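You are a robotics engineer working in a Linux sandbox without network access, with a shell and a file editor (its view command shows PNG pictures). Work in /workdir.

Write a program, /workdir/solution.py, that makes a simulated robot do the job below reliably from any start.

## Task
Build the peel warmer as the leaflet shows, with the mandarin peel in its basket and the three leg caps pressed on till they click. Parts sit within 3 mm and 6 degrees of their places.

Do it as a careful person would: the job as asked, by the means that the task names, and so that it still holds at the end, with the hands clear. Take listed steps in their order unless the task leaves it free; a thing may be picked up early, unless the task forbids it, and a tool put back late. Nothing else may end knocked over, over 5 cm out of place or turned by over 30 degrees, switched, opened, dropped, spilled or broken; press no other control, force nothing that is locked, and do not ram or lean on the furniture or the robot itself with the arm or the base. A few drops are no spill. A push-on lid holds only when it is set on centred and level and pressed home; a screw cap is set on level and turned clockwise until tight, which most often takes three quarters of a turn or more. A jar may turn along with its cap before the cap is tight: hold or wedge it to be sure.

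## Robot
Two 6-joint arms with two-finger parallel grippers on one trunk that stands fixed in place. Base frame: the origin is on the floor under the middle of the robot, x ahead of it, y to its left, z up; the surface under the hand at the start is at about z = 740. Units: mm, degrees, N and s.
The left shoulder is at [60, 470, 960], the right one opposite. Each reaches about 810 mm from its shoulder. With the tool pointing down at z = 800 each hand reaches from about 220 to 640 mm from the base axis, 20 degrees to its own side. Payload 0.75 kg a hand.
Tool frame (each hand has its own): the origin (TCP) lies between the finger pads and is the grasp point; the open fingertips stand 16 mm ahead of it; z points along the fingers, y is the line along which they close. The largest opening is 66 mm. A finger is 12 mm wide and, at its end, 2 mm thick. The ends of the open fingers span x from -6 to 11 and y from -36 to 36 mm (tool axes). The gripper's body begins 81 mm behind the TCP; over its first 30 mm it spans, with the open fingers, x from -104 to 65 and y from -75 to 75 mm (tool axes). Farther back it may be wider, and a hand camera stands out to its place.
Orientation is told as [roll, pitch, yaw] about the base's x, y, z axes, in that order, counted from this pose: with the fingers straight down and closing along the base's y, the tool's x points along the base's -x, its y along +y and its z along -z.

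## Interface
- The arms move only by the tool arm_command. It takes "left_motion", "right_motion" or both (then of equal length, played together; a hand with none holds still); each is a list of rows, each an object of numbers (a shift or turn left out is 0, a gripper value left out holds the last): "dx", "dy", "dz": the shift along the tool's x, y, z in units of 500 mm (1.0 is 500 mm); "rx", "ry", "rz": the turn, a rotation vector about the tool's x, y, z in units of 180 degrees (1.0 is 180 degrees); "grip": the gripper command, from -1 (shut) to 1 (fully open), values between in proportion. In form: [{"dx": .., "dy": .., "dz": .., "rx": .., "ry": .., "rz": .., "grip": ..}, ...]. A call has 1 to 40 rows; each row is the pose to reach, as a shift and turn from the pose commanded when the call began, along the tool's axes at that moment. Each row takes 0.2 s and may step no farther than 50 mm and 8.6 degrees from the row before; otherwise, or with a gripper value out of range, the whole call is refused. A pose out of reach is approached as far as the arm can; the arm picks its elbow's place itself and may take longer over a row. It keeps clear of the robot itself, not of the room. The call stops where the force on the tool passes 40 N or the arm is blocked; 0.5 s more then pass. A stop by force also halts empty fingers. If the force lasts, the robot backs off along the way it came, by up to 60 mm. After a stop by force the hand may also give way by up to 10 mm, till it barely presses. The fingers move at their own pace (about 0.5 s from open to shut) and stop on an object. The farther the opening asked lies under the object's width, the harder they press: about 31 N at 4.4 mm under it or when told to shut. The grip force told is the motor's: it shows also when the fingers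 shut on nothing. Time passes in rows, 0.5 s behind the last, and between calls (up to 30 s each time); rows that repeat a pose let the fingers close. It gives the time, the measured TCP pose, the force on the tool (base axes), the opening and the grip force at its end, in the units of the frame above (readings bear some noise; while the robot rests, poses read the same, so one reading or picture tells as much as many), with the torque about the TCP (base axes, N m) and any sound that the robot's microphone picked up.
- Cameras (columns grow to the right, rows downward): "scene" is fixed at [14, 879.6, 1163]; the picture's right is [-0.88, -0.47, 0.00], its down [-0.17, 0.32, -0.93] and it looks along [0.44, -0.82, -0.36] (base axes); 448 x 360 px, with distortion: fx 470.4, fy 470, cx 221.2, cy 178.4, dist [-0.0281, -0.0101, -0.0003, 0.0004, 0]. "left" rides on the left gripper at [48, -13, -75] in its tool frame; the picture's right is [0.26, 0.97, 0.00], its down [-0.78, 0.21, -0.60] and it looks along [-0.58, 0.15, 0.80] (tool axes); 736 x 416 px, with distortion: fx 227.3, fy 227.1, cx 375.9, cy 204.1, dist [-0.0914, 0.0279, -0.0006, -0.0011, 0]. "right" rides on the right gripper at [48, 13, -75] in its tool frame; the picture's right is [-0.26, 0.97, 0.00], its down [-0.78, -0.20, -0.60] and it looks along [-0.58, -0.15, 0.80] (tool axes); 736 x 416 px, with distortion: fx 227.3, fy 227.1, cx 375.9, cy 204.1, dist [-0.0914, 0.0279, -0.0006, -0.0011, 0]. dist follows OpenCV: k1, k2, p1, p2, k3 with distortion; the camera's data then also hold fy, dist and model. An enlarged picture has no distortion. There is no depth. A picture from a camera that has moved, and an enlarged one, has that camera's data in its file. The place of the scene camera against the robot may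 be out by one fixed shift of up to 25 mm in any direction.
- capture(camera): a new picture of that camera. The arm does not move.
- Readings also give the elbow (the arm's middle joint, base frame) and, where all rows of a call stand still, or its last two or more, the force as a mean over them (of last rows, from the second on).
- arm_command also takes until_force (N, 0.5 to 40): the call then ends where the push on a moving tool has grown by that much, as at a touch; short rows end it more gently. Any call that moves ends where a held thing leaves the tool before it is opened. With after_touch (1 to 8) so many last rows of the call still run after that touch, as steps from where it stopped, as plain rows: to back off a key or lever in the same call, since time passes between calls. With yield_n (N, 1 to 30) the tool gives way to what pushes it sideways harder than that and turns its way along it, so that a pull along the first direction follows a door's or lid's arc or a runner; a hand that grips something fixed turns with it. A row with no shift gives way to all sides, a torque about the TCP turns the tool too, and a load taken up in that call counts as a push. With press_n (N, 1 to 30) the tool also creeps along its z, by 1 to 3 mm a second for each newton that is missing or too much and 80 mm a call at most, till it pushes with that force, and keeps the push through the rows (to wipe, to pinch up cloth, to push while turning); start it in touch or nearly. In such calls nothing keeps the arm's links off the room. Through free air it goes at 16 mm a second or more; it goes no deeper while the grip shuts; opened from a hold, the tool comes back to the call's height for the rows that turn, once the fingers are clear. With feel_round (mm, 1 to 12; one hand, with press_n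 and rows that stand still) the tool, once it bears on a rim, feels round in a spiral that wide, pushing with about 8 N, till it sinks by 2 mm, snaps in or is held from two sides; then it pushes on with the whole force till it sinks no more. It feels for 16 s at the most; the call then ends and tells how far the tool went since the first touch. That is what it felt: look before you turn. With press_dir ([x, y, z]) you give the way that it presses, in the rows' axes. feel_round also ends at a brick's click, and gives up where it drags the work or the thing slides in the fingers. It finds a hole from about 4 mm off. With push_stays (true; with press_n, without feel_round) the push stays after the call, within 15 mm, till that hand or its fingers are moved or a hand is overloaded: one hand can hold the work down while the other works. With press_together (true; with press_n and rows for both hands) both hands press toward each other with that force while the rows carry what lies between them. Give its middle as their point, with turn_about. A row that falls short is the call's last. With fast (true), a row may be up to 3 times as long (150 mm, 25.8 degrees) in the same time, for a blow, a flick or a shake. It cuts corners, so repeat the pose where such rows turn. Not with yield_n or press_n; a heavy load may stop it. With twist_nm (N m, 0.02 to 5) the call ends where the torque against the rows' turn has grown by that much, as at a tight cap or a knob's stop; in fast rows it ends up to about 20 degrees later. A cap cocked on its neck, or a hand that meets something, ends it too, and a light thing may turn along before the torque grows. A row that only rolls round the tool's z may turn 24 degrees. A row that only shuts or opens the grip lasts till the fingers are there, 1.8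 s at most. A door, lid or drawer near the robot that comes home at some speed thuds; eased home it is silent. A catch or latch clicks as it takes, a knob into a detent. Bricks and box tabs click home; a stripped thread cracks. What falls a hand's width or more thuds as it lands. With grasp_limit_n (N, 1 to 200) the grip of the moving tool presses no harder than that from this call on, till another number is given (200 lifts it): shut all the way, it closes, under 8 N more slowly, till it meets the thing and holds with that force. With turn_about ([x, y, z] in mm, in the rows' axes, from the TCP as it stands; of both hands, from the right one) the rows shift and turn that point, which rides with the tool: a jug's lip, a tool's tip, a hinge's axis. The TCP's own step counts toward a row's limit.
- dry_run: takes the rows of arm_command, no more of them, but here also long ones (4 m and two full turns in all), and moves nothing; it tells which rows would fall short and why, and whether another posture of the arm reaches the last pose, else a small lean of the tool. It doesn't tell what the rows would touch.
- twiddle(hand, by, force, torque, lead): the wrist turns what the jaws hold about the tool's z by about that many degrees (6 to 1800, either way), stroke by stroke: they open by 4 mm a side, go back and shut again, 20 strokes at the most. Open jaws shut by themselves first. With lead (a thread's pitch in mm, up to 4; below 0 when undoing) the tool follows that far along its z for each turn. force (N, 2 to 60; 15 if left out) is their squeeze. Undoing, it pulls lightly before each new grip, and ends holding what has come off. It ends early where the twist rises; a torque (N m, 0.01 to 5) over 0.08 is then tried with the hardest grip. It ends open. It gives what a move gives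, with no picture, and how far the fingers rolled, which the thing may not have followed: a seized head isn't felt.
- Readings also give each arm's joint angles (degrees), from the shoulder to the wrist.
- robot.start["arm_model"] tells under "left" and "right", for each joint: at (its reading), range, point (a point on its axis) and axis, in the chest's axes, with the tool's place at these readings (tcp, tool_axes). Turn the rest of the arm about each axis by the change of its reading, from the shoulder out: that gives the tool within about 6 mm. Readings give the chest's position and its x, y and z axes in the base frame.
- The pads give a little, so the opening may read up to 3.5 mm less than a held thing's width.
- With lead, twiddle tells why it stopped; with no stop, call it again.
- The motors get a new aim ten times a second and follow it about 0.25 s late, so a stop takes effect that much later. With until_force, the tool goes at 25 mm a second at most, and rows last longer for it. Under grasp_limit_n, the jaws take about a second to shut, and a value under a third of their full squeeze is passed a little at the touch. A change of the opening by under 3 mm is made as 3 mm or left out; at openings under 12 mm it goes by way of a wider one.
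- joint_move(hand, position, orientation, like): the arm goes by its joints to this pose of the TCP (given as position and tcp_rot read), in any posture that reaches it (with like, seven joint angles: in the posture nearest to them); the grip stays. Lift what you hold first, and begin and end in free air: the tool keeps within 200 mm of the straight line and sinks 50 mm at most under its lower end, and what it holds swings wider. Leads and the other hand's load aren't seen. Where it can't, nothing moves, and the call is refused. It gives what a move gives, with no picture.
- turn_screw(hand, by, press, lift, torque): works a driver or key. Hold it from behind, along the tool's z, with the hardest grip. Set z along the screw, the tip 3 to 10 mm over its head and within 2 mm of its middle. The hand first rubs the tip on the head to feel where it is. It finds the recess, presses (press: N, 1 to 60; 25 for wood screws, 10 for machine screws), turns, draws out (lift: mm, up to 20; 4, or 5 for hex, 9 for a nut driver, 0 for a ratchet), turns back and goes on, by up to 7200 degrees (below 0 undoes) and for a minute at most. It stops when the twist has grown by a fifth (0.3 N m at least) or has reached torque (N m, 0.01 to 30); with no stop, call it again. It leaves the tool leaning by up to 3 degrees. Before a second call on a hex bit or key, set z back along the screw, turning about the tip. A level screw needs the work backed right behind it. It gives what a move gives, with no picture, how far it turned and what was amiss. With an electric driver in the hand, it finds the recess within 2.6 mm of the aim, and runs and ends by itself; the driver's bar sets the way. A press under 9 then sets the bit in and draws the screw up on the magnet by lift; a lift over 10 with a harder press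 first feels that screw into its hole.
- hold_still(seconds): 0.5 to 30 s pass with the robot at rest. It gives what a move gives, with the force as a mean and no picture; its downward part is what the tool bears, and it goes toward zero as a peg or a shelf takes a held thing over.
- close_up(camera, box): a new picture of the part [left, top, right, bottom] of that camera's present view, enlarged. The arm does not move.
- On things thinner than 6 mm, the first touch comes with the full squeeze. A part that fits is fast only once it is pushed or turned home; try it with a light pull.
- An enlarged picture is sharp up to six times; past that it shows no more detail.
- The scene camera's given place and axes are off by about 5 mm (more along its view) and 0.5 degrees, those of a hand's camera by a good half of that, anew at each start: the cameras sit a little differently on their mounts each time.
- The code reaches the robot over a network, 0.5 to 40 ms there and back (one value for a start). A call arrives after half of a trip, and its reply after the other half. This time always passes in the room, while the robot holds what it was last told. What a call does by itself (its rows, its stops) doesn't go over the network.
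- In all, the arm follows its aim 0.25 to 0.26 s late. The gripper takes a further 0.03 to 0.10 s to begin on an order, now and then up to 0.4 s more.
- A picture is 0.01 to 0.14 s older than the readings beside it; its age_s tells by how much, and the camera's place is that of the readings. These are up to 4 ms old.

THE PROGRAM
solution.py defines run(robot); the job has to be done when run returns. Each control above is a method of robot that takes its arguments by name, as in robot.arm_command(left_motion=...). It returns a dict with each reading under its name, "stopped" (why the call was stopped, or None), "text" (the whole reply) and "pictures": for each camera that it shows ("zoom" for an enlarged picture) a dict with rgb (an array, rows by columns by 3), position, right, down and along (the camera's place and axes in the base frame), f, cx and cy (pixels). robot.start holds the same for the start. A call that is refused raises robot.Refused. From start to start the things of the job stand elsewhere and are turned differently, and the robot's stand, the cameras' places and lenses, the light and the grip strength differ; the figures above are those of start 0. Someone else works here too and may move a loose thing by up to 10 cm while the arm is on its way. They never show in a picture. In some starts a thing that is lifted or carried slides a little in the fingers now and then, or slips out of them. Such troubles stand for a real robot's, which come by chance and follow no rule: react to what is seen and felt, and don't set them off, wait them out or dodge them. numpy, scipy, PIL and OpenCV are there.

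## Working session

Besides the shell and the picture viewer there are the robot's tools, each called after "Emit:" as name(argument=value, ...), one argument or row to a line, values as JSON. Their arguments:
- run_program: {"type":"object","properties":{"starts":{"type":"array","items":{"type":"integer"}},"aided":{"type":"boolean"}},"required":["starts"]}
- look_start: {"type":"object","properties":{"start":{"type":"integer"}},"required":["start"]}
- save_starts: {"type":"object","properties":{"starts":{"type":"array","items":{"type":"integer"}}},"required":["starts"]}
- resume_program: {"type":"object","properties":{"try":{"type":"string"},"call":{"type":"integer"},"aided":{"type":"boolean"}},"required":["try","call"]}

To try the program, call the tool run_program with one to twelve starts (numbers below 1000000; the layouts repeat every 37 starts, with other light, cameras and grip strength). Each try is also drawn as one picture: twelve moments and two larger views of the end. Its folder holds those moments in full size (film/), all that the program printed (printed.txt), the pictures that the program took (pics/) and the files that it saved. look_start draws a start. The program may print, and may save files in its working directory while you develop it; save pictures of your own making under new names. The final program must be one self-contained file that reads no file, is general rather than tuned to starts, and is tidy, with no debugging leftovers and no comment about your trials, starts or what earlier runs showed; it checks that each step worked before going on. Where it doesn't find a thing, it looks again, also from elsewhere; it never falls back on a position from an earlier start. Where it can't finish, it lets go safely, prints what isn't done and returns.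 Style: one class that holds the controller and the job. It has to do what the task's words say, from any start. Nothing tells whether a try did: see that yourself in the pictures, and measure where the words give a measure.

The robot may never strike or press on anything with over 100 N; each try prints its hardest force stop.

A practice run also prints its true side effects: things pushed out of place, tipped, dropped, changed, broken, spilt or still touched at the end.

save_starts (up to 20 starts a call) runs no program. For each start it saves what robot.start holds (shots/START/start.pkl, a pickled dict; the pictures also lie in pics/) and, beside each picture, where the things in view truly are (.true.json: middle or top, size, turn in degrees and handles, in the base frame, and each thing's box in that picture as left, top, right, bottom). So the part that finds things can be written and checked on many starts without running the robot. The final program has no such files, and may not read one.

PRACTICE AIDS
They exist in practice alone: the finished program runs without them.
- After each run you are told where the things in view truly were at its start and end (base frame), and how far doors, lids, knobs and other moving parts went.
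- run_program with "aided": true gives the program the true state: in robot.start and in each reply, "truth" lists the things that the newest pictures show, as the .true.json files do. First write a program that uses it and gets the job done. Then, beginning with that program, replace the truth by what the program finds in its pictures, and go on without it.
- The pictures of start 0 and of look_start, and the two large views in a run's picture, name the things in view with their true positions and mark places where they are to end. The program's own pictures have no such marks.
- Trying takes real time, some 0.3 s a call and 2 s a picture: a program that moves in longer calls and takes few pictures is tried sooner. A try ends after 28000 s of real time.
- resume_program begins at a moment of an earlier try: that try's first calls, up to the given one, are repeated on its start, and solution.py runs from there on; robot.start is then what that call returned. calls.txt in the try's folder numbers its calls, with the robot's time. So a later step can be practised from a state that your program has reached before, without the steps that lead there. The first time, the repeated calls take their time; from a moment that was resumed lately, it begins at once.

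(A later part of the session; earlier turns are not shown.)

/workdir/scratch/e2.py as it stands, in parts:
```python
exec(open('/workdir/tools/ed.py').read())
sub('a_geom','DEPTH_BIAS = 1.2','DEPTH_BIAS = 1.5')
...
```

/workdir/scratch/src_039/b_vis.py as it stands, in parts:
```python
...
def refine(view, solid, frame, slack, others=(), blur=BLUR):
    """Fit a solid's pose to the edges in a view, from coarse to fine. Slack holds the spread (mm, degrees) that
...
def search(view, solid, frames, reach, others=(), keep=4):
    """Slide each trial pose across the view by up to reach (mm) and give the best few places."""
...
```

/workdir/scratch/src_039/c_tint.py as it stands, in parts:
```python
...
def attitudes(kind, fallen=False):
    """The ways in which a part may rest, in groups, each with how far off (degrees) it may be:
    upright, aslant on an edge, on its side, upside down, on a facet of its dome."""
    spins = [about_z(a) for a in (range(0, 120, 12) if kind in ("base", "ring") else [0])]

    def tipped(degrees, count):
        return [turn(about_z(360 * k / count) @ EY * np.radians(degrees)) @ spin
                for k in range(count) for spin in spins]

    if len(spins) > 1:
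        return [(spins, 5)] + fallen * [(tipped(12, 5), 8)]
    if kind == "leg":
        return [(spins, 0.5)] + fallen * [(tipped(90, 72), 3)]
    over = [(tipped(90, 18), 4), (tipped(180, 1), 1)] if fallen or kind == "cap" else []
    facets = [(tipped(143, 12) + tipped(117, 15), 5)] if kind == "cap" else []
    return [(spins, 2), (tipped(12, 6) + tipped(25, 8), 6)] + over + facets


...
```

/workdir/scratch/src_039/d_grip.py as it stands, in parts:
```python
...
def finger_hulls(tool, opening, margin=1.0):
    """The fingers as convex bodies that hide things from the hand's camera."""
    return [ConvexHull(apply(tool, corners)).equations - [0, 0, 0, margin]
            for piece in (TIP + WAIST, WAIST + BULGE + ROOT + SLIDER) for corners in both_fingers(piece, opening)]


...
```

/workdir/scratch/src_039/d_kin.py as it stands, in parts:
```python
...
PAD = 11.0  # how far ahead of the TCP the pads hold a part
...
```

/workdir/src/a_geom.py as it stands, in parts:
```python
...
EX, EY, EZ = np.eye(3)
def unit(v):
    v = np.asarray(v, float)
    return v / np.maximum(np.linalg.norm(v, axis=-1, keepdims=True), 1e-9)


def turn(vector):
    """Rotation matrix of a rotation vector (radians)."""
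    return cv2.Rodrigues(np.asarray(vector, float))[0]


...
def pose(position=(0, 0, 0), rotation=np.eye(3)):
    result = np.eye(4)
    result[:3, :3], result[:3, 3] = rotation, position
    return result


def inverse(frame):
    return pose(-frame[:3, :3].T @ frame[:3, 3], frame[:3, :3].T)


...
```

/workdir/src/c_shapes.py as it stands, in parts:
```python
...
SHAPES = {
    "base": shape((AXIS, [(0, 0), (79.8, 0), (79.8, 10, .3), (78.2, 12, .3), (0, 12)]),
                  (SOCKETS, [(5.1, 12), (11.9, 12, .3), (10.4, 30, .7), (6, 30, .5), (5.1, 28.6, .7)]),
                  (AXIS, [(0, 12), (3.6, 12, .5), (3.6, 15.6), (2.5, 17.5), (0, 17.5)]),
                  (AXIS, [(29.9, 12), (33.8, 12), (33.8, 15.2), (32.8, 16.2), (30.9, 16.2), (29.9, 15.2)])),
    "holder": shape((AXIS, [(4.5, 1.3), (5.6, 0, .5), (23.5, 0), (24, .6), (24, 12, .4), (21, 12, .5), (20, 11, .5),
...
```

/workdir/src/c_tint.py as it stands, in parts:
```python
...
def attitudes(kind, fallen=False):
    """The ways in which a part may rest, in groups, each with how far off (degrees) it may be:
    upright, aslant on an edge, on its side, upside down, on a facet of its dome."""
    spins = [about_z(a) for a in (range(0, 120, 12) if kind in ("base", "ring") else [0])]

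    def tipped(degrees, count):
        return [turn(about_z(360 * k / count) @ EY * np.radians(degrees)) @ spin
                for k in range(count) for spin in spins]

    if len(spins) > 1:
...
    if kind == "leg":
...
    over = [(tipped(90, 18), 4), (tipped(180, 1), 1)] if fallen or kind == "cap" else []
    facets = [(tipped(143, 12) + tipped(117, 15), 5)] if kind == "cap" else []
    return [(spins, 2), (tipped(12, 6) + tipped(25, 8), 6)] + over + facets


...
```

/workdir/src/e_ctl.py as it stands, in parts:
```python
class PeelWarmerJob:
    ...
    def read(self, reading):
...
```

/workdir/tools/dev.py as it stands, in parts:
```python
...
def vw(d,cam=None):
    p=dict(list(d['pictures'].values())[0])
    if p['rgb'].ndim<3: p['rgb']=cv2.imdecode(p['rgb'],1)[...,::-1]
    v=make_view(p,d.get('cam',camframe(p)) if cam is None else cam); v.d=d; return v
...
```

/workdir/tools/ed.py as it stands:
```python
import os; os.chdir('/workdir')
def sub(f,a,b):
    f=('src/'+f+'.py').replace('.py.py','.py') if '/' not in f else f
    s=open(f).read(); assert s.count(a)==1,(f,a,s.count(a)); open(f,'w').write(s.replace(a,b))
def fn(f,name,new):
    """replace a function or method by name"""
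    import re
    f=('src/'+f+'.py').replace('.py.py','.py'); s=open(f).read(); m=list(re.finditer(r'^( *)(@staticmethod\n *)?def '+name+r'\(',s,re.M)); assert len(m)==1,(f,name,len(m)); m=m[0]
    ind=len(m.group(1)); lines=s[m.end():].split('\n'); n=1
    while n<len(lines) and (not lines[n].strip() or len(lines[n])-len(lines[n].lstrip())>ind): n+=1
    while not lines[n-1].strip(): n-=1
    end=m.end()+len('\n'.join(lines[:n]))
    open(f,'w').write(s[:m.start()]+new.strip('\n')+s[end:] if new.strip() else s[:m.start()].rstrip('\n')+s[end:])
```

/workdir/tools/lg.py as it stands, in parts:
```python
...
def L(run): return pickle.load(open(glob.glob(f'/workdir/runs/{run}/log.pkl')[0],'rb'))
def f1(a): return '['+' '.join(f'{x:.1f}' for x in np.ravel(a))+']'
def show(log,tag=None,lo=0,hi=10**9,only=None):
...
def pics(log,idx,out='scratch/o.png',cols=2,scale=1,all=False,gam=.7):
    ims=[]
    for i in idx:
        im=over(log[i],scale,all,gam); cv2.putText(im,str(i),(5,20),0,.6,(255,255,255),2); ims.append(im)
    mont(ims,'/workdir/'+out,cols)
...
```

```bash
cd /workdir && cat > scratch/e3.py <<'E'
exec(open('/workdir/tools/ed.py').read())
sub('c_tint','return [(spins, 5)] + fallen * [(tipped(12, 5), 8)]','return [(spins, 5)] + ([(tipped(12, 5), 8)] if fallen else [])')
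sub('c_tint','return [(spins, 0.5)] + fallen * [(tipped(90, 72), 3)]','return [(spins, 0.5)] + ([(tipped(90, 72), 3)] if fallen else [])')
E
python3 scratch/e3.py; grep -n "\] \* \|\* \[(" src/*.py | head -20; cat > scratch/q11.py <<'E'
exec(open('/workdir/tools/lg.py').read())
log=L('046_start48'); k=[i for i,d in enumerate(log) if 'snap' in d][0]
show(log,lo=k-22,hi=k+14)
idx=[i for i in range(k-22,k+10) if 'track' in log[i]]
pics(log,idx[-6:],gam=.7)
E
python3 scratch/q11.py
```

```text
src/b_vis.py:15:        normal = unit((ahead - points)[:, ::-1] * [1, -1])
src/b_vis.py:167:    return pixels, along[:, ::-1] * [1, -1]
src/b_vis.py:173:    line = pixels[:, None] + offsets[:, None] * normals[:, None]
src/b_vis.py:174:    along = (normals[:, ::-1] * [1, -1])[:, None]
src/b_vis.py:250:    xx, xy, yy = (cv2.resize(m.sum(axis=2)[:size[1] * shrink, :size[0] * shrink], size, interpolation=cv2.INTER_AREA)
src/c_tint.py:155:        trials = [pose(eye + (middle - eye) * depth - rotation[:, 2] * solid.height / 2, rotation)
src/d_grip.py:21:    box = first[..., None, :] * (1 - u) + second[..., None, :] * u
src/d_grip.py:22:    side = box[0] * (1 - v) + box[1] * v
src/d_grip.py:23:    points = (side[0] * (1 - w) + side[1] * w)[(np.c_[u, v, w] % 1 == 0).any(axis=1)]
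src/d_kin.py:16:TRIM_SPREAD = np.r_[[3.0] * 6, 0.1, 0.15, 0.4, 0.4, [3.5] * 3, [0.4] * 3]
src/d_kin.py:17:SIGHTING_SPREAD = np.r_[[0.3] * 3, np.radians([0.12] * 3)]
src/d_kin.py:35:    elbow = arm.shoulder + arm.links[0] * upper[:, 2]
src/d_kin.py:36:    wrist = elbow + arm.links[1] * fore[:, 2]
src/d_kin.py:39:    return pose(wrist + arm.links[2] * hand[:, 2], hand), axes, points
src/d_kin.py:69:    levers = carried @ centres - carried.sum(axis=1)[:, None] * points[1:5]
src/d_kin.py:70:    return np.r_[0, 0.009 * (axes[1:5, 1] * levers[:, 0] - axes[1:5, 0] * levers[:, 1]), 0]
src/d_kin.py:75:    return np.radians(trim[:6] + np.r_[0, trim[6:10], 0] * weight_torques(arm, q))
src/d_kin.py:124:    rows = weights[:, None] * jacobian(arm, arm.q, apply(now, point))
src/e_ctl.py:100:        rows += [last] * rest
src/f_look.py:109:        wood = sample(view.materials["wood"] * view.table, pixels) > 0.5
434 0 close track leg True [473.0 70.7 753.8] ax[0.2 -0.0] f0.62 n116
435 503 arm_c inspect/travel at[438.8 348.6 884.6] w21.6 F[7.3 -2.4 -1.7]
436 505 arm_c inspect/survey at[438.7 348.7 884.9] w0.0 F[5.2 -0.8 -2.3]
437 0 captu inspect/survey
438 0 close inspect rec ring [469.8 329.5 759.2] tilt0 f0.66
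439 508 arm_c pick/grip_at at[438.4 348.9 885.1] w24.8 F[3.4 -1.7 -3.6]
440 511 arm_c pick/grip_at/travel at[493.2 282.9 823.6] w24.8 F[-7.6 4.0 0.1]
441 0 close pick/grip_at/track ring True [470.7 328.8 759.1] ax[-0.4 0.2] f0.65 n412
442 514 arm_c pick/grip_at/slide at[499.7 291.5 789.8] w24.8 F[-0.9 -0.6 3.0]
443 0 close pick/grip_at/track ring True [470.4 328.4 759.2] ax[-0.3 0.2] f0.64 n391
444 515 arm_c pick/grip_at/steer miss[-0.3 -0.8 0.7] tz781.1 F[1.7 -1.3 2.7]
445 516 arm_c pick/grip_at/steer miss[-0.5 0.6 -1.2] tz773.6 F[0.1 -0.7 2.5]
446 517 arm_c pick/grip_at/steer miss[-1.6 1.2 -0.7] tz768.9 F[-3.1 0.1 2.5]
447 518 arm_c grip_at/settle/steer miss[1.3 -0.3 0.5] tz767.0 F[0.2 -0.7 2.5]
448 519 arm_c grip_at/settle/steer miss[-0.2 0.9 -0.6] tz767.0 F[-3.7 3.3 3.2]
449 520 arm_c grip_at/settle/steer miss[-0.6 1.6 -0.8] tz767.0 F[-1.6 1.0 2.6]
450 521 arm_c grip_at/settle/steer miss[0.2 0.1 -1.0] tz767.0 F[-2.3 1.2 1.6]
451 522 arm_c grip_at/settle/steer miss[-0.7 -0.8 -0.3] tz767.0 F[0.8 -0.2 1.1]
452 523 arm_c grip_at/settle/steer miss[0.8 -2.5 0.9] tz767.0 F[-6.4 2.7 2.7]
453 524 arm_c grip_at/settle/steer miss[1.1 -0.4 1.6] tz767.0 F[-7.0 3.3 1.4]
454 525 arm_c pick/grip_at at[507.2 295.4 768.5] w10.8 F[-6.3 3.6 1.2]
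455 528 arm_c pick/slide at[506.3 295.9 800.7] w10.4 F[1.9 -0.7 -6.8]
456 0 close pick/track ring False [468.9 328.8 791.3] ax[-0.1 0.5] f0.20 n323 grip[3.4 49.5 19.4] gax[-19.6 0.1 -53.8]
457 0 close recover/track ring True [472.2 329.8 788.6] ax[-3.7 1.6] f0.64 n301 grip[1.0 47.3 23.4] gax[-18.0 3.7 -54.3]
458 530 arm_c recover/slide at[503.3 296.1 827.0] w10.4 F[1.8 -0.9 -7.1]
459 530 joint recover
460 0 close recover/track ring True [470.6 329.9 814.5] ax[-4.1 1.8] f0.70 n297 grip[0.9 47.6 24.0] gax[-17.6 3.7 -54.4]
461 534 arm_c recover/put_down/travel at[417.7 562.4 796.0] w10.4 F[8.0 0.0 -5.4]
462 536 arm_c recover/put_down/slide at[417.3 562.6 772.5] w10.4 F[1.9 0.0 1.4]
463 537 arm_c put_down/settle/steer miss[-1.0 0.5 0.0] tz760.8 F[-1.1 0.0 0.6]
464 538 arm_c put_down/settle/steer miss[-1.8 0.3 -1.3] tz760.8 F[-1.8 -0.4 0.6]
465 538 arm_c put_down/settle/steer miss[-0.5 0.5 -2.6] tz760.8 F[-0.9 -0.5 0.2]
466 540 arm_c put_down/settle/steer miss[0.2 -0.5 -2.5] tz760.8 F[-2.5 0.1 -1.1]
467 540 arm_c put_down/settle/steer miss[0.0 -0.3 -2.7] tz760.8 F[-5.5 -0.9 0.5]
468 541 arm_c put_down/settle/steer miss[0.1 -0.3 -2.8] tz760.8 F[-5.7 -0.2 0.0]
469 542 arm_c put_down/settle/steer miss[0.2 -0.3 -2.7] tz760.8 F[-2.6 -0.2 -0.4]
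470 543 arm_c put_down/lower/steer miss[-0.6 0.4 2.0] tz755.1 F[-3.2 0.1 0.8]
```

View /workdir/scratch/o.png

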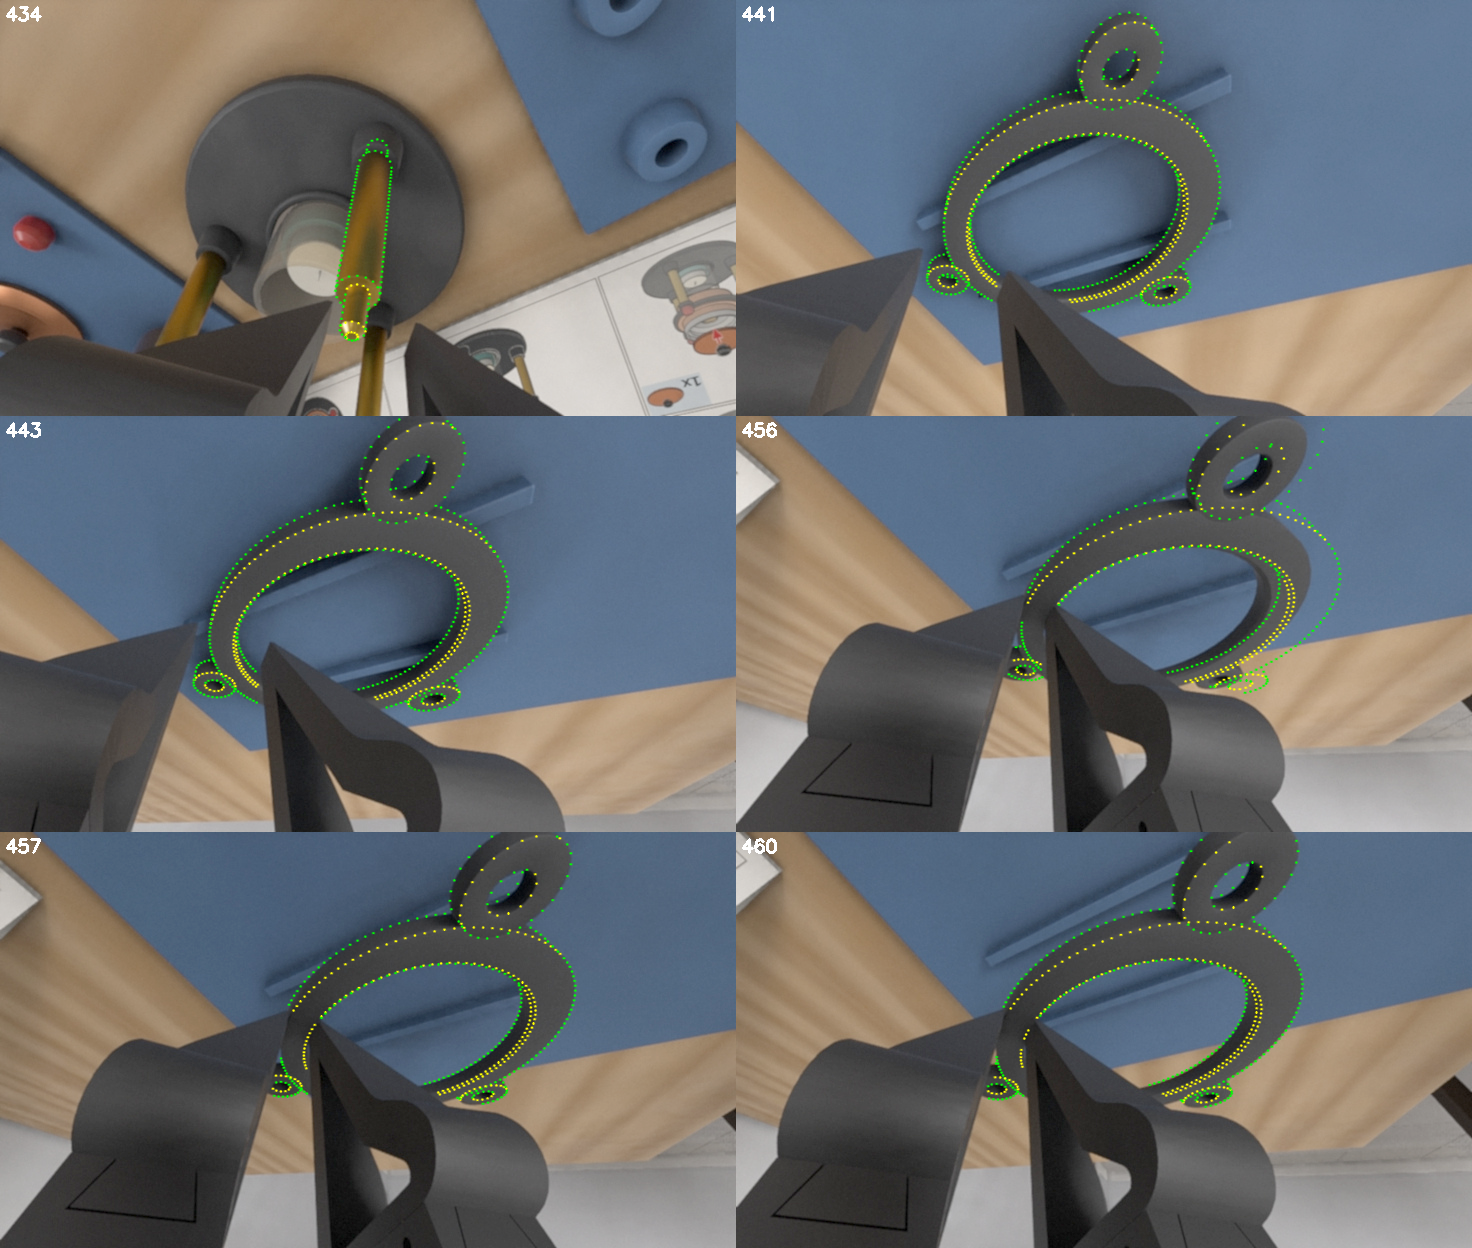

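View /workdir/runs/046_start58/film.png

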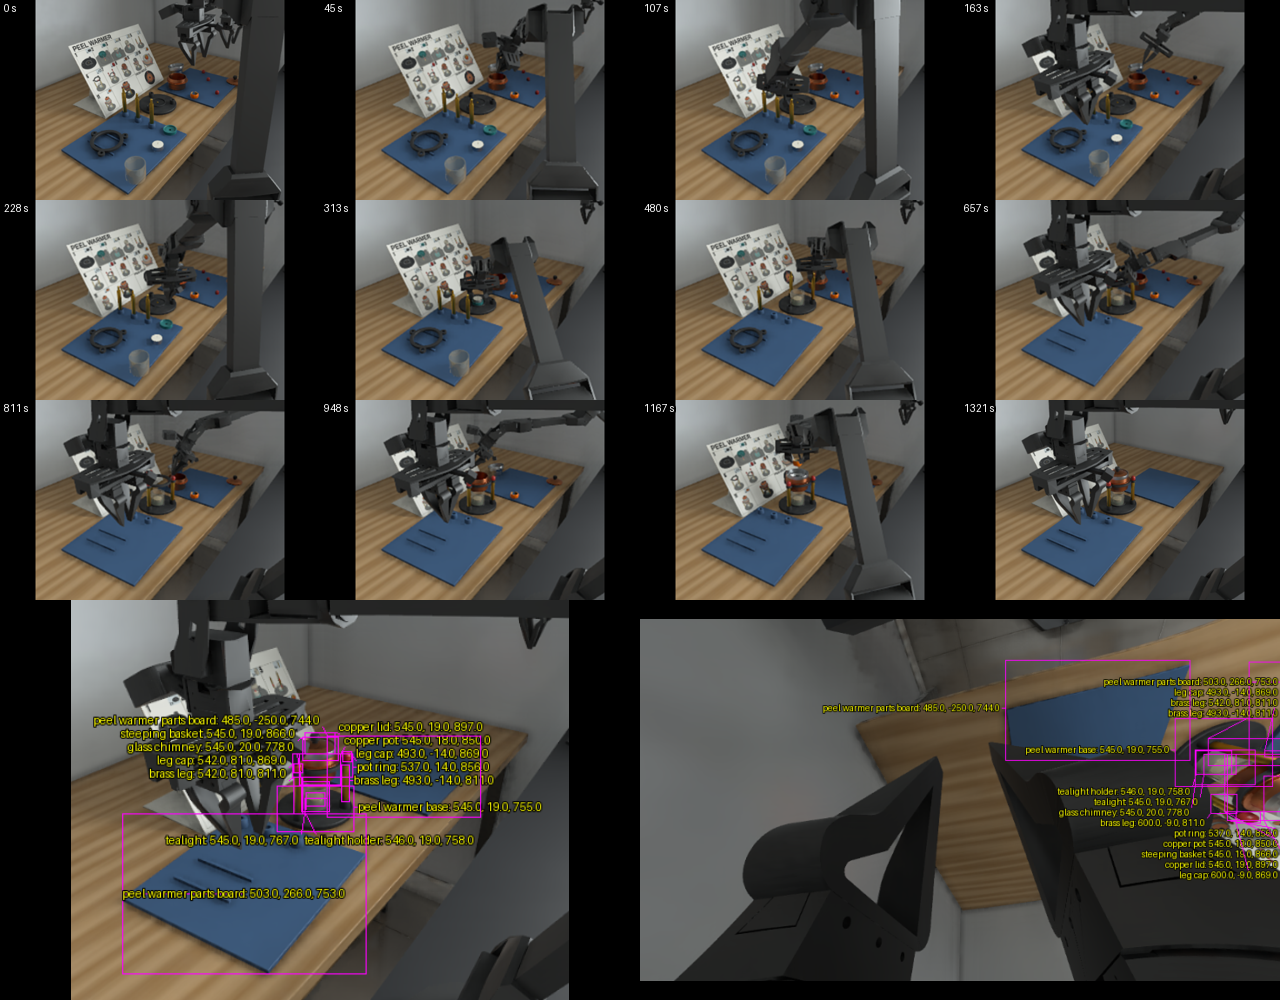

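```bash
cd /workdir && cat > scratch/q12.py <<'E'
exec(open('/workdir/tools/lg.py').read())
log=L('046_start58')
for i,d in enumerate(log):
    if d['tag'].startswith('leg') and ('pick' in d['stack'] or 'inspect' in d['stack']) : show(log,lo=i,hi=i)
E
python3 scratch/q12.py; cat > scratch/q13.py <<'E'
exec(open('/workdir/tools/lg.py').read())
log=L('046_start48'); d=log[456]; v=vw(d); v.fingers=finger_hulls(d['tool'],d['op']); fr=d['track'][2]; S=SHAPES['ring']
tool=d['tool']@pose(PAD*EZ); grip=d['held'][1]
ax=unit(np.cross(EY,grip[:3,2]))
turns=[0.1*k*EY for k in range(-6,7)]+[0.07*k*ax for k in (-2,-1,1,2)]
trials=[tool@pose(rotation=turn(t))@inverse(tool)@fr for t in turns]
for t in search(v,S,trials,12,(),keep=3):
    f=refine(v,S,t,(2,4)); print(f.found,f1(np.degrees(f.frame[:2,2])))
E
python3 scratch/q13.py
```

```text
271 375 arm_c inspect/travel at[472.3 170.3 927.1] w65.1 F[7.4 -5.8 -1.4]
272 376 arm_c inspect/survey at[471.2 171.5 927.5] w0.0 F[6.1 -4.7 -1.5]
273 0 captu inspect/survey
274 0 close inspect rec leg [499.4 144.7 747.2] tilt0 f0.71
275 379 arm_c pick/grip_at at[470.9 171.7 927.7] w29.0 F[6.3 -5.8 -0.6]
276 384 arm_c pick/grip_at/travel at[467.5 109.9 867.9] w29.0 F[-5.8 9.6 1.7]
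277 0 close pick/grip_at/track leg True [498.5 144.7 748.9] ax[0.2 0.3] f0.66 n114
278 386 arm_c pick/grip_at/slide at[484.5 131.2 842.8] w29.0 F[1.2 -2.5 2.1]
279 0 close pick/grip_at/track leg True [498.1 144.3 749.2] ax[0.2 0.4] f0.68 n108
280 387 arm_c pick/grip_at/steer miss[-1.0 -0.6 -0.6] tz841.0 F[1.9 -3.1 0.7]
281 388 arm_c pick/grip_at/steer miss[1.0 0.0 2.0] tz835.8 F[-3.2 3.9 1.3]
282 389 arm_c pick/grip_at/steer miss[0.2 -0.2 1.8] tz832.5 F[0.9 -0.8 2.8]
283 390 arm_c grip_at/settle/steer miss[-0.8 0.1 -0.0] tz831.2 F[0.0 -1.3 2.5]
284 392 arm_c pick/grip_at at[497.4 145.3 830.5] w13.8 F[-3.0 5.0 3.9]
285 392 arm_c pick/steer miss[0.5 0.5 -1.1] tz752.2 F[-0.2 -0.5 0.8]
286 394 arm_c pick/steer miss[-0.1 -1.0 -0.0] tz756.2 F[-6.8 8.8 0.9]
287 395 arm_c pick/steer miss[0.6 -0.9 0.2] tz761.2 F[-5.5 7.7 1.7]
288 396 arm_c pick/steer miss[-0.2 0.7 -4.0] tz766.2 F[-3.1 5.4 -1.1]
289 397 arm_c pick/slide at[496.6 143.5 862.9] w13.8 F[7.2 -9.9 -5.4]
290 0 close pick/track leg True [496.6 142.2 781.8] ax[0.2 1.3] f0.66 n106 grip[62.1 -1.0 63.2] gax[-44.1 0.8 -36.6]
332 442 arm_c inspect/travel at[539.2 174.4 921.8] w21.9 F[5.8 -3.7 -1.5]
333 443 arm_c inspect/survey at[539.3 175.0 922.0] w0.0 F[8.7 -5.3 -0.4]
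334 0 captu inspect/survey
335 0 close inspect rec leg [566.0 149.3 743.8] tilt0 f0.63
336 446 arm_c pick/grip_at at[539.7 175.4 922.3] w29.0 F[5.2 -3.3 -2.5]
337 447 arm_c pick/grip_at/travel at[539.5 165.5 879.1] w29.0 F[8.1 -5.6 -1.7]
338 0 close pick/grip_at/track leg True [565.4 150.1 746.8] ax[-0.1 -0.1] f0.68 n105
339 449 arm_c pick/grip_at/slide at[555.9 155.1 851.2] w29.0 F[-6.0 4.2 1.7]
340 0 close pick/grip_at/track leg True [564.6 150.7 748.9] ax[-0.4 -0.0] f0.72 n110
341 451 arm_c pick/grip_at/steer miss[-0.3 -0.0 0.8] tz843.8 F[-6.6 4.5 1.9]
342 452 arm_c pick/grip_at/steer miss[2.7 -0.1 1.1] tz836.9 F[1.2 -0.3 1.8]
343 453 arm_c pick/grip_at/steer miss[-0.2 1.0 -0.1] tz832.6 F[-4.4 2.5 1.4]
344 454 arm_c grip_at/settle/steer miss[-1.5 -0.3 -0.9] tz830.9 F[-7.2 5.1 2.4]
345 454 arm_c grip_at/settle/steer miss[-1.3 -1.4 -0.0] tz830.9 F[-6.6 3.3 1.2]
346 455 arm_c grip_at/settle/steer miss[0.3 0.2 -0.6] tz830.9 F[-7.1 4.3 1.1]
347 457 arm_c pick/grip_at at[564.6 150.9 830.5] w13.8 F[-6.5 5.1 1.0]
348 458 arm_c pick/steer miss[-0.7 0.9 -1.4] tz751.9 F[-7.9 4.2 -0.9]
349 459 arm_c pick/steer miss[-0.1 0.9 -1.9] tz755.9 F[-6.4 4.2 -0.8]
350 460 arm_c pick/steer miss[0.5 -0.6 0.7] tz760.9 F[-7.4 5.4 0.3]
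351 461 arm_c pick/steer miss[-0.9 1.4 -2.2] tz765.9 F[9.1 -7.1 -3.8]
352 463 arm_c pick/slide at[564.4 150.8 864.7] w13.8 F[3.5 -2.8 -4.3]
353 0 close pick/track leg True [563.1 150.5 783.9] ax[0.4 0.8] f0.69 n107 grip[41.5 -0.6 80.5] gax[-28.6 0.6 -49.6]
391 500 arm_c inspect/travel at[570.5 194.3 996.5] w21.9 F[1.4 -1.6 -3.5]
392 502 arm_c inspect/survey at[571.1 194.0 999.2] w0.0 F[0.5 0.4 -3.3]
393 0 captu inspect/survey
394 0 close inspect rec leg [631.7 154.6 741.5] tilt0 f0.64
395 504 arm_c pick/grip_at at[571.1 193.8 1000.2] w29.0 F[10.7 -4.4 2.2]
396 506 arm_c pick/grip_at/travel at[606.6 169.3 876.3] w29.0 F[0.4 -1.8 2.0]
397 0 close pick/grip_at/track leg True [631.5 155.4 747.0] ax[-0.5 0.2] f0.63 n105
398 508 arm_c pick/grip_at/slide at[621.4 161.3 851.0] w29.0 F[-9.6 4.2 1.2]
399 0 close pick/grip_at/track leg True [630.1 156.2 749.1] ax[-0.7 0.2] f0.68 n110
400 509 arm_c pick/grip_at/steer miss[-0.0 0.6 0.1] tz844.0 F[-7.3 5.5 1.8]
401 510 arm_c pick/grip_at/steer miss[0.5 -0.9 -0.7] tz837.1 F[-8.5 4.8 1.5]
402 511 arm_c pick/grip_at/steer miss[-0.1 0.5 0.5] tz832.8 F[-5.4 2.7 1.8]
403 512 arm_c grip_at/settle/steer miss[-0.4 0.6 -0.3] tz831.1 F[-9.4 4.9 1.6]
404 513 arm_c pick/grip_at at[629.2 156.8 830.7] w13.8 F[-8.5 4.6 1.4]
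405 514 arm_c pick/steer miss[-0.4 0.2 -2.6] tz752.1 F[-9.3 5.9 -0.1]
406 515 arm_c pick/steer miss[-1.0 -0.0 -0.6] tz756.1 F[-9.5 5.3 0.0]
407 516 arm_c pick/steer miss[-1.0 -0.0 -2.5] tz761.1 F[-8.6 3.6 -0.4]
408 518 arm_c pick/steer miss[1.1 -0.8 3.6] tz766.1 F[-10.6 5.7 -1.3]
409 519 arm_c pick/slide at[629.5 155.5 863.6] w13.8 F[13.3 -6.9 -2.6]
410 0 close pick/track leg True [629.4 155.3 783.0] ax[-0.2 0.4] f0.61 n106 grip[40.4 -0.1 80.9] gax[-28.4 0.2 -49.7]
0.4161025861476118 [-4.9 1.7]
0.36168682807096336 [-0.3 -1.9]
0.41046496571369223 [-5.9 1.7]
```

```bash
cd /workdir && cat > scratch/q12.py <<'E'
exec(open('/workdir/tools/lg.py').read())
log=L('046_start58')
for i,d in enumerate(log[:275]):
    if 'rec' in d: show(log,lo=i,hi=i)
print()
show(log,lo=205,hi=274)
E
python3 scratch/q12.py | cut -c1-150
```

```text
16 0 close  rec base [558.0 35.0 734.7] tilt4 f0.67
32 0 close  rec base [548.3 9.9 736.0] tilt1 f0.45
48 0 close  rec base [502.6 -31.8 740.8] tilt0 f0.65
64 0 close  rec base [549.0 10.4 734.1] tilt0 f0.59
80 0 close survey rec pot [563.4 -164.4 747.7] tilt0 f0.75
81 0 close survey rec basket [688.4 234.3 755.0] tilt26 f0.13
82 0 close survey rec basket [684.1 54.9 772.6] tilt13 f0.13
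83 0 close survey rec basket [654.6 68.7 749.5] tilt23 f0.15
84 0 close survey rec lid [429.4 -135.2 740.1] tilt1 f0.16
85 0 close survey rec chimney [639.2 41.5 768.9] tilt24 f0.15
86 0 close survey rec tealight [667.7 -49.1 764.8] tilt12 f0.22
87 0 close survey rec tealight [672.1 189.6 753.2] tilt10 f0.22
88 0 close survey rec tealight [678.2 110.4 759.5] tilt11 f0.19
89 0 close survey rec peel [449.8 -125.4 749.0] tilt0 f0.50
90 0 close survey rec cap [379.0 -212.8 746.7] tilt0 f0.75
91 0 close survey rec leg [569.3 152.6 737.7] tilt0 f0.53
92 0 close survey rec leg [635.2 158.4 740.8] tilt0 f0.56
95 0 close find/survey rec ring [302.8 180.6 733.6] tilt1 f0.12
96 0 close find/survey rec basket [359.5 347.8 739.8] tilt0 f0.12
97 0 close find/survey rec basket [398.9 216.9 745.9] tilt27 f0.11
98 0 close find/survey rec basket [271.6 473.5 735.0] tilt11 f0.08
99 0 close find/survey rec chimney [373.1 349.2 749.3] tilt0 f0.73
100 0 close find/survey rec holder [433.2 122.7 749.3] tilt0 f0.78
101 0 close find/survey rec tealight [406.4 214.9 745.7] tilt8 f0.79
105 0 close find/survey rec basket [646.5 6.6 750.9] tilt25 f0.16
106 0 close find/survey rec basket [683.6 -129.4 763.7] tilt0 f0.30
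107 0 close find/survey rec basket [591.8 -69.7 756.6] tilt28 f0.14
108 0 close find/survey rec lid [358.0 -376.6 745.3] tilt0 f0.65
109 0 close find/survey rec cap [472.6 -314.0 747.0] tilt0 f0.73
113 0 close find/survey rec ring [548.2 310.2 758.4] tilt1 f0.67
114 0 close find/survey rec basket [627.9 633.1 759.0] tilt23 f0.12
115 0 close find/survey rec basket [579.5 445.2 745.8] tilt0 f0.07
116 0 close find/survey rec basket [491.4 68.0 749.3] tilt25 f0.16
117 0 close find/survey rec leg [498.4 142.4 746.4] tilt0 f0.59
121 0 close find/survey rec basket [672.4 -634.7 770.4] tilt25 f0.09
122 0 close find/survey rec basket [313.4 -324.8 745.8] tilt25 f0.13
123 0 close find/survey rec basket [293.4 -147.4 747.5] tilt26 f0.08
124 0 close find/survey rec cap [535.4 -384.3 747.5] tilt0 f0.76
128 0 close find/survey rec basket [267.2 419.9 733.7] tilt0 f0.06
129 0 close find/survey rec basket [279.8 406.0 754.4] tilt27 f0.07
130 0 close find/survey rec basket [324.1 289.7 748.5] tilt26 f0.07
134 0 close find/survey rec basket [644.1 -292.9 746.0] tilt11 f0.77
138 0 close inspect rec holder [431.9 123.7 749.4] tilt0 f0.84
184 0 close inspect rec tealight [406.4 217.2 748.5] tilt3 f0.79
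224 0 close inspect rec chimney [372.0 348.8 748.3] tilt0 f0.70
274 0 close inspect rec leg [499.4 144.7 747.2] tilt0 f0.71

205 305 arm_c put_on/settle/steer miss[-0.1 -0.2 -0.9] tz774.2 F[-1.3 0.4 2.2]
206 0 close put_on/track tealight True [548.5 15.8 773.3] ax[-0.0 0.2] f0.74 n188 grip[6.2 0.0 22.9] gax[-28.3 0.3 -49.8]
207 0 close put_on/track base True [548.4 16.0 741.3] ax[0.2 -0.2] f0.68 n373
208 0 close put_on/track holder True [548.5 16.2 753.3] ax[0.2 -0.3] f0.77 n230
209 306 arm_c put_on/settle/steer miss[-0.7 0.8 -0.5] tz769.3 F[-4.3 4.4 2.2]
210 307 arm_c put_on/settle/steer miss[-0.4 0.0 -1.1] tz769.3 F[-2.9 2.0 2.4]
211 308 arm_c put_on/lower/steer miss[0.5 -0.8 3.0] tz765.2 F[-0.6 -1.1 1.7]
212 309 arm_c put_on/lower/steer miss[0.0 -0.5 0.9] tz765.2 F[1.0 -1.1 3.0]
213 310 arm_c put_on/lower/steer miss[-1.0 0.4 -2.4] tz763.1 F[-7.7 7.3 1.9]
214 311 arm_c put_on/let_go at[547.3 16.5 774.1] w36.8 F[-2.9 2.9 1.1]
215 312 arm_c put_on/let_go at[547.7 17.2 773.8] w44.9 F[-2.2 1.4 0.8]
216 313 arm_c put_on/let_go/steer miss[0.2 -0.7 -1.1] tz779.3 F[11.1 -9.9 -4.3]
217 316 arm_c put_on/let_go/slide at[525.6 37.1 826.5] w44.9 F[10.5 -9.1 -3.7]
218 0 close track base True [548.3 15.8 741.4] ax[0.2 -0.2] f0.68 n474
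219 0 close track holder True [548.2 15.9 753.2] ax[0.1 -0.2] f0.79 n232
220 0 close track tealight True [547.2 16.5 760.5] ax[-0.4 -0.2] f0.78 n174
221 319 arm_c inspect/travel at[302.4 377.9 967.2] w44.9 F[4.8 -1.3 0.4]
222 321 arm_c inspect/survey at[302.1 378.1 967.0] w0.0 F[3.6 -1.2 -0.3]
223 0 captu inspect/survey
224 0 close inspect rec chimney [372.0 348.8 748.3] tilt0 f0.70
225 324 arm_c pick/grip_at at[302.1 378.7 967.1] w66.0 F[2.0 -0.1 -0.5]
226 328 arm_c pick/grip_at/travel at[375.9 379.3 843.0] w66.0 F[-4.9 -0.3 2.9]
227 0 close pick/grip_at/track chimney True [373.4 348.7 750.2] ax[-0.1 -0.3] f0.62 n468
228 330 arm_c pick/grip_at/slide at[373.7 360.0 814.2] w66.0 F[0.5 -0.5 2.1]
229 0 close pick/grip_at/track chimney True [373.8 348.7 750.6] ax[-0.1 -0.2] f0.60 n476
230 331 arm_c pick/grip_at/steer miss[0.4 0.4 0.2] tz805.6 F[0.7 0.5 3.2]
231 332 arm_c pick/grip_at/steer miss[1.2 1.2 -0.6] tz798.6 F[0.1 0.1 2.5]
232 333 arm_c pick/grip_at/steer miss[1.0 1.1 -0.1] tz794.3 F[0.5 0.0 2.8]
233 334 arm_c grip_at/settle/steer miss[0.3 -0.6 -0.3] tz792.6 F[1.4 -0.3 2.6]
234 336 arm_c pick/grip_at at[373.8 347.6 792.1] w57.0 F[-1.4 0.1 4.4]
235 338 arm_c pick/slide at[377.0 347.4 828.0] w57.0 F[0.7 0.2 -5.2]
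236 0 close pick/track chimney True [377.7 348.0 786.8] ax[-0.7 -0.0] f0.57 n476 grip[21.4 0.4 46.3] gax[-28.5 -0.4 -49.7]
237 344 arm_c put_on/travel at[547.3 14.4 853.2] w57.0 F[0.7 -0.7 2.9]
238 0 close put_on/track chimney True [546.4 15.8 812.0] ax[0.3 -0.3] f0.31 n484 grip[21.5 0.3 46.1] gax[-28.5 -0.2 -49.7]
239 0 close put_on/track base True [547.8 15.9 741.1] ax[0.0 -0.2] f0.57 n288
240 346 arm_c put_on/slide at[547.1 15.3 832.7] w57.0 F[-0.3 -0.8 2.3]
241 0 close put_on/track chimney True [546.4 16.7 791.2] ax[0.3 -0.4] f0.42 n481 grip[21.5 0.3 46.2] gax[-28.5 -0.2 -49.7]
242 0 close put_on/track base True [548.4 16.0 740.9] ax[0.0 -0.2] f0.56 n368
243 348 arm_c put_on/settle/steer miss[-1.1 -0.4 -0.6] tz785.9 F[-1.1 1.7 1.9]
244 349 arm_c put_on/settle/steer miss[0.8 -0.3 -1.3] tz785.9 F[2.0 -2.9 0.9]
245 350 arm_c put_on/settle/steer miss[-1.7 2.0 -4.2] tz785.9 F[-8.4 7.8 0.0]
246 350 arm_c put_on/settle/steer miss[2.1 -0.8 -2.9] tz785.9 F[1.1 -0.3 1.5]
247 352 arm_c put_on/settle/steer miss[0.5 -0.2 -0.8] tz785.9 F[-7.6 6.6 -0.5]
248 0 close put_on/track chimney True [549.3 15.9 785.2] ax[0.1 -0.0] f0.43 n481 grip[21.4 0.3 46.2] gax[-28.5 -0.2 -49.7]
249 0 close put_on/track base True [548.6 15.9 740.9] ax[0.0 -0.2] f0.55 n374
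250 353 arm_c put_on/settle/steer miss[1.1 -1.2 6.3] tz780.9 F[-1.2 1.3 1.6]
251 354 arm_c put_on/settle at[550.5 14.0 828.1] w57.0 F[-1.8 1.5 1.1]
252 355 arm_c put_on/settle/steer miss[0.3 -0.4 0.6] tz778.4 F[-5.9 5.5 0.9]
253 356 arm_c put_on/settle/steer miss[0.7 -0.7 0.4] tz778.4 F[-3.6 3.4 2.1]
254 357 arm_c put_on/settle/steer miss[-1.6 1.0 -2.9] tz778.4 F[-6.6 6.3 0.2]
255 358 arm_c put_on/settle/steer miss[-0.4 -0.1 -0.2] tz778.4 F[-6.4 5.6 1.1]
256 359 arm_c put_on/lower/steer miss[-0.2 -0.1 0.1] tz775.2 F[-9.1 8.4 1.0]
257 360 arm_c put_on/lower/steer miss[0.2 0.2 0.7] tz772.3 F[-7.9 6.6 0.5]
258 361 arm_c put_on/lower/steer miss[1.7 -1.4 0.5] tz770.0 F[-9.2 7.7 0.4]
259 362 arm_c put_on/lower/steer miss[-0.2 -0.1 0.3] tz767.5 F[-5.5 5.0 1.1]
260 363 arm_c put_on/lower/steer miss[0.6 -0.3 0.4] tz764.8 F[-7.1 6.6 1.2]
261 364 arm_c put_on/lower/steer miss[1.7 -0.8 2.3] tz762.2 F[-9.7 8.9 1.6]
262 364 arm_c put_on/lower/steer miss[1.0 -0.6 2.9] tz761.5 F[-2.9 2.7 4.2]
263 366 arm_c put_on/lower/steer miss[-1.4 3.6 -6.2] tz764.4 F[0.3 0.4 5.5] push1.6
264 366 arm_c put_on/lower/steer miss[0.3 0.5 -2.7] tz755.1 F[4.0 -3.4 4.8]
265 367 arm_c put_on/let_go at[550.0 16.0 794.4] w57.0 F[-8.1 9.3 1.8]
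266 368 arm_c put_on/let_go at[550.0 15.5 794.4] w65.1 F[1.2 -0.4 1.3]
267 370 arm_c put_on/let_go/steer miss[0.4 -0.6 0.5] tz799.9 F[11.9 -11.5 -3.3]
268 372 arm_c put_on/let_go/slide at[529.6 36.0 846.1] w65.1 F[9.3 -9.5 -3.3]
269 0 close track base True [548.4 16.1 741.1] ax[0.1 -0.2] f0.58 n504
270 0 close track chimney True [548.3 16.6 752.7] ax[0.2 -0.2] f0.64 n352
271 375 arm_c inspect/travel at[472.3 170.3 927.1] w65.1 F[7.4 -5.8 -1.4]
272 376 arm_c inspect/survey at[471.2 171.5 927.5] w0.0 F[6.1 -4.7 -1.5]
273 0 captu inspect/survey
274 0 close inspect rec leg [499.4 144.7 747.2] tilt0 f0.71
```

```bash
cd /workdir && cat > scratch/q12.py <<'E'
exec(open('/workdir/tools/lg.py').read())
log=L('046_start58')
show(log,lo=0,hi=80)
for i in range(80):
    d=log[i]
    if 'aims' in d and len(d['aims'])>1:
        h=d['h']; print(i,h,d[h+'_position'],d[h+'_tcp_rot'],d[h+'_elbow'])
E
python3 scratch/q12.py | cut -c1-150; ls runs/046_start58/film; grep -n "def calibrate" -A22 src/f_look.py | head -5
```

```text
0 1 joint 
1 2 joint 
2 4 arm_c  at[289.9 469.5 1028.7] w66.0 F[4.8 -0.7 3.1]
3 6 arm_c  at[290.7 -468.0 1029.8] w66.0 F[5.5 0.1 2.5]
4 8 arm_c  at[288.7 470.2 1028.2] w40.0 F[3.1 0.3 1.4]
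5 11 arm_c travel at[434.9 441.0 1025.6] w40.0 F[8.4 -1.8 1.8]
6 0 close 
7 12 arm_c  at[431.0 440.5 1024.7] w0.0 F[8.3 -0.5 2.0]
8 14 arm_c  at[289.4 -468.6 1028.3] w40.0 F[3.8 -0.3 2.5]
9 15 arm_c travel at[290.9 470.2 1027.2] w0.0 F[4.7 0.0 2.3]
10 18 arm_c travel at[435.2 -443.2 1029.2] w40.0 F[9.6 0.7 3.2]
11 0 close 
12 20 arm_c  at[428.8 -443.3 1026.8] w0.0 F[10.2 0.4 3.2]
13 21 arm_c travel at[290.1 -466.4 1029.8] w0.0 F[5.7 0.1 3.1]
14 25 arm_c travel at[408.9 81.2 1003.6] w0.0 F[-5.2 5.6 -1.3]
15 0 captu 
16 0 close  rec base [558.0 35.0 734.7] tilt4 f0.67
17 29 arm_c travel at[539.2 140.9 966.0] w0.0 F[-7.9 3.7 -1.9]
18 0 close 
19 35 arm_c travel at[360.5 83.8 904.5] w0.0 F[3.0 -6.1 -2.6]
20 0 close 
21 40 arm_c travel at[446.5 174.4 906.7] w0.0 F[-2.3 0.1 -2.1]
22 0 close 
23 45 arm_c travel at[448.1 7.3 915.8] w0.0 F[-4.8 9.9 -0.6]
24 0 close 
25 49 arm_c travel at[432.5 54.3 894.6] w0.0 F[5.4 -7.5 -2.7]
26 0 close 
27 52 arm_c travel at[429.0 125.2 936.3] w0.0 F[4.9 -5.8 -0.9]
28 0 close 
29 56 arm_c travel at[289.8 469.7 1027.5] w0.0 F[5.1 0.2 1.0]
30 60 arm_c travel at[407.1 -84.7 1001.1] w0.0 F[-5.1 -4.9 -0.8]
31 0 captu 
32 0 close  rec base [548.3 9.9 736.0] tilt1 f0.45
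33 65 arm_c travel at[365.7 -39.8 962.5] w0.0 F[-2.0 -10.6 -1.2]
34 0 close 
35 71 arm_c travel at[428.8 -211.7 906.9] w0.0 F[6.5 4.7 -3.6]
36 0 close 
37 76 arm_c travel at[329.5 -122.8 908.4] w0.0 F[-1.2 -6.2 1.7]
38 0 close 
39 80 arm_c travel at[473.9 -226.0 909.8] w0.0 F[-7.7 -3.5 0.8]
40 0 close 
41 84 arm_c travel at[499.7 -97.2 932.0] w0.0 F[-9.7 -11.0 -1.9]
42 0 close 
43 89 arm_c travel at[433.2 -98.2 917.3] w0.0 F[6.3 9.4 -1.6]
44 0 close 
45 93 arm_c travel at[292.8 -470.5 1029.9] w0.0 F[6.9 1.4 2.0]
46 96 arm_c travel at[431.8 96.2 1004.4] w0.0 F[-6.2 5.0 -2.5]
47 0 captu 
48 0 close  rec base [502.6 -31.8 740.8] tilt0 f0.65
49 101 arm_c travel at[414.9 2.9 965.7] w0.0 F[-5.1 9.1 -2.2]
50 0 close 
51 107 arm_c travel at[452.8 182.2 902.8] w0.0 F[6.8 -3.1 -3.1]
52 0 close 
53 111 arm_c travel at[364.6 92.9 905.9] w0.0 F[1.8 -3.1 -1.7]
54 0 close 
55 116 arm_c travel at[533.1 126.5 899.2] w0.0 F[-3.1 1.9 2.2]
56 0 close 
57 122 arm_c travel at[417.1 111.6 938.3] w0.0 F[5.3 -5.4 -1.8]
58 0 close 
59 125 arm_c travel at[488.7 113.2 896.4] w0.0 F[-6.0 2.5 0.1]
60 0 close 
61 128 arm_c travel at[290.8 467.9 1026.9] w0.0 F[5.7 -0.5 0.7]
62 131 arm_c travel at[407.5 -86.1 999.9] w0.0 F[-6.0 -6.9 -2.4]
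63 0 captu 
64 0 close  rec base [549.0 10.4 734.1] tilt0 f0.59
65 136 arm_c travel at[544.2 -122.8 962.9] w0.0 F[-8.2 -3.8 -0.8]
66 0 close 
67 143 arm_c travel at[369.8 -68.8 902.0] w0.0 F[3.4 7.5 -3.1]
68 0 close 
69 148 arm_c travel at[451.9 -159.5 906.6] w0.0 F[5.0 3.4 -2.9]
70 0 close 
71 154 arm_c travel at[450.7 8.8 918.0] w0.0 F[-6.4 -12.5 -1.8]
72 0 close 
73 158 arm_c travel at[439.8 -38.6 898.4] w0.0 F[5.0 8.6 -2.5]
74 0 close 
75 163 arm_c travel at[500.7 -97.2 899.7] w0.0 F[8.3 6.0 -1.9]
76 0 close 
77 168 arm_c travel at[291.7 -469.5 1031.4] w0.0 F[6.1 0.3 1.2]
78 172 arm_c travel at[498.7 91.1 1021.5] w0.0 F[-7.9 6.8 -3.6]
79 0 captu survey
80 0 close survey rec pot [563.4 -164.4 747.7] tilt0 f0.75
2 left [289.1, 470.5, 1040.5] [0.1, 0.2, 0.1] [-10.1, 469.9, 1258.0]
3 right [290.6, -467.9, 1040.7] [-0.1, -0.1, -0.1] [-8.9, -471.0, 1258.0]
5 left [436.0, 441.9, 1037.2] [-0.1, 10.1, -3.4] [172.2, 462.1, 1245.0]
9 left [293.8, 471.9, 1040.5] [-0.3, 0.2, -0.1] [-5.0, 469.0, 1258.8]
10 right [437.0, -443.1, 1040.0] [0.1, 9.9, 3.3] [172.2, -462.0, 1244.0]
13 right [295.8, -466.7, 1043.0] [0.4, 0.3, 0.3] [-2.0, -470.0, 1259.1]
14 left [408.0, 83.3, 1017.4] [-0.2, -19.7, -47.6] [162.8, 356.1, 1225.1]
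17 left [535.4, 156.2, 968.6] [21.2, -15.3, -138.3] [255.8, 373.9, 1175.1]
19 left [358.3, 90.7, 918.2] [4.4, -50.8, -29.5] [115.2, 358.1, 1239.0]
21 left [437.4, 187.1, 909.8] [-39.4, -28.9, -7.6] [173.1, 418.1, 1238.9]
23 left [451.5, 22.7, 931.4] [-24.3, -22.2, 50.1] [186.0, 271.1, 1155.0]
25 left [429.6, 61.9, 907.8] [35.4, -21.7, -83.5] [160.8, 322.9, 1209.1]
27 left [421.4, 135.8, 943.3] [33.0, -20.4, -102.8] [137.9, 397.1, 1247.0]
29 left [287.2, 484.9, 1036.5] [3.8, 1.7, 0.1] [-5.9, 468.9, 1259.0]
30 right [407.8, -84.3, 1015.4] [0.3, -19.9, 48.1] [161.8, -356.8, 1225.0]
33 right [312.4, 65.5, 991.5] [29.2, -31.2, -29.7] [113.0, -263.1, 1179.1]
35 right [388.5, -121.3, 904.3] [-20.4, -40.6, 102.8] [162.2, -393.8, 1238.1]
37 right [239.0, 7.9, 936.7] [-18.5, -54.5, 65.9] [81.0, -338.0, 1235.0]
39 right [465.2, -146.4, 888.0] [38.9, -4.4, 10.9] [241.9, -384.0, 1191.0]
41 right [448.1, -0.1, 923.1] [-14.0, -11.1, 108.6] [221.2, -279.1, 1137.0]
43 right [404.6, 3.9, 931.8] [33.6, -9.6, -30.5] [167.1, -310.9, 1198.0]
45 right [370.3, -440.5, 1064.0] [-6.2, -11.8, -29.0] [53.8, -472.2, 1265.9]
46 left [464.4, 140.7, 1010.0] [3.2, -17.1, -59.2] [187.9, 370.0, 1219.2]
49 left [417.6, 16.3, 977.4] [-23.5, -22.7, 49.2] [167.0, 277.0, 1172.1]
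51 left [443.2, 190.3, 906.6] [1.5, -47.2, -68.5] [177.0, 418.0, 1238.1]
53 left [360.9, 92.2, 917.4] [45.1, -27.7, -88.8] [116.2, 357.1, 1239.0]
55 left [525.1, 142.4, 899.7] [29.7, -21.4, -141.9] [260.0, 377.0, 1171.1]
57 left [415.7, 125.3, 944.3] [-29.9, -26.0, 10.1] [136.9, 393.9, 1246.0]
59 left [484.4, 128.2, 900.4] [-29.3, -24.4, -10.6] [211.0, 375.0, 1207.8]
61 left [288.7, 482.9, 1037.2] [3.9, 1.5, 0.4] [-5.2, 470.0, 1258.9]
62 right [408.2, -86.0, 1014.2] [0.4, -19.7, 47.8] [162.1, -358.0, 1226.1]
65 right [536.8, -118.2, 969.2] [-21.4, -18.6, 135.9] [266.0, -355.9, 1155.1]
67 right [358.7, -62.8, 913.4] [4.1, -49.9, 20.1] [121.0, -339.8, 1229.9]
69 right [450.9, -158.8, 913.2] [43.5, -26.6, 2.6] [185.0, -406.0, 1232.2]
71 right [444.5, 9.3, 927.2] [25.0, -17.7, -51.8] [190.0, -254.8, 1134.0]
73 right [430.4, -33.1, 907.3] [-32.0, -25.3, 80.1] [165.9, -309.0, 1196.9]
75 right [492.0, -95.5, 906.8] [-31.5, -25.3, 120.1] [217.9, -361.0, 1198.1]
77 right [296.2, -469.6, 1042.0] [-0.7, 0.6, -2.3] [-0.9, -471.1, 1260.0]
78 left [498.1, 95.6, 1028.5] [4.0, -18.4, -41.6] [220.9, 326.0, 1177.1]
00_0s.png
01_45s.png
02_107s.png
03_163s.png
04_228s.png
05_313s.png
06_480s.png
07_657s.png
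08_811s.png
09_948s.png
10_1167s.png
11_1321s.png
305:    def calibrate(self, arm):
306-        """Sight the base from all round, to learn where the arm truly is. Tells whether the sightings agree."""
307-        view, fit = self.find_base(arm)
308-        self.base.frame, visited = pose([*fit.frame[:2, 3], self.table], about_z(heading(fit.frame))), []
309-        while True:
```

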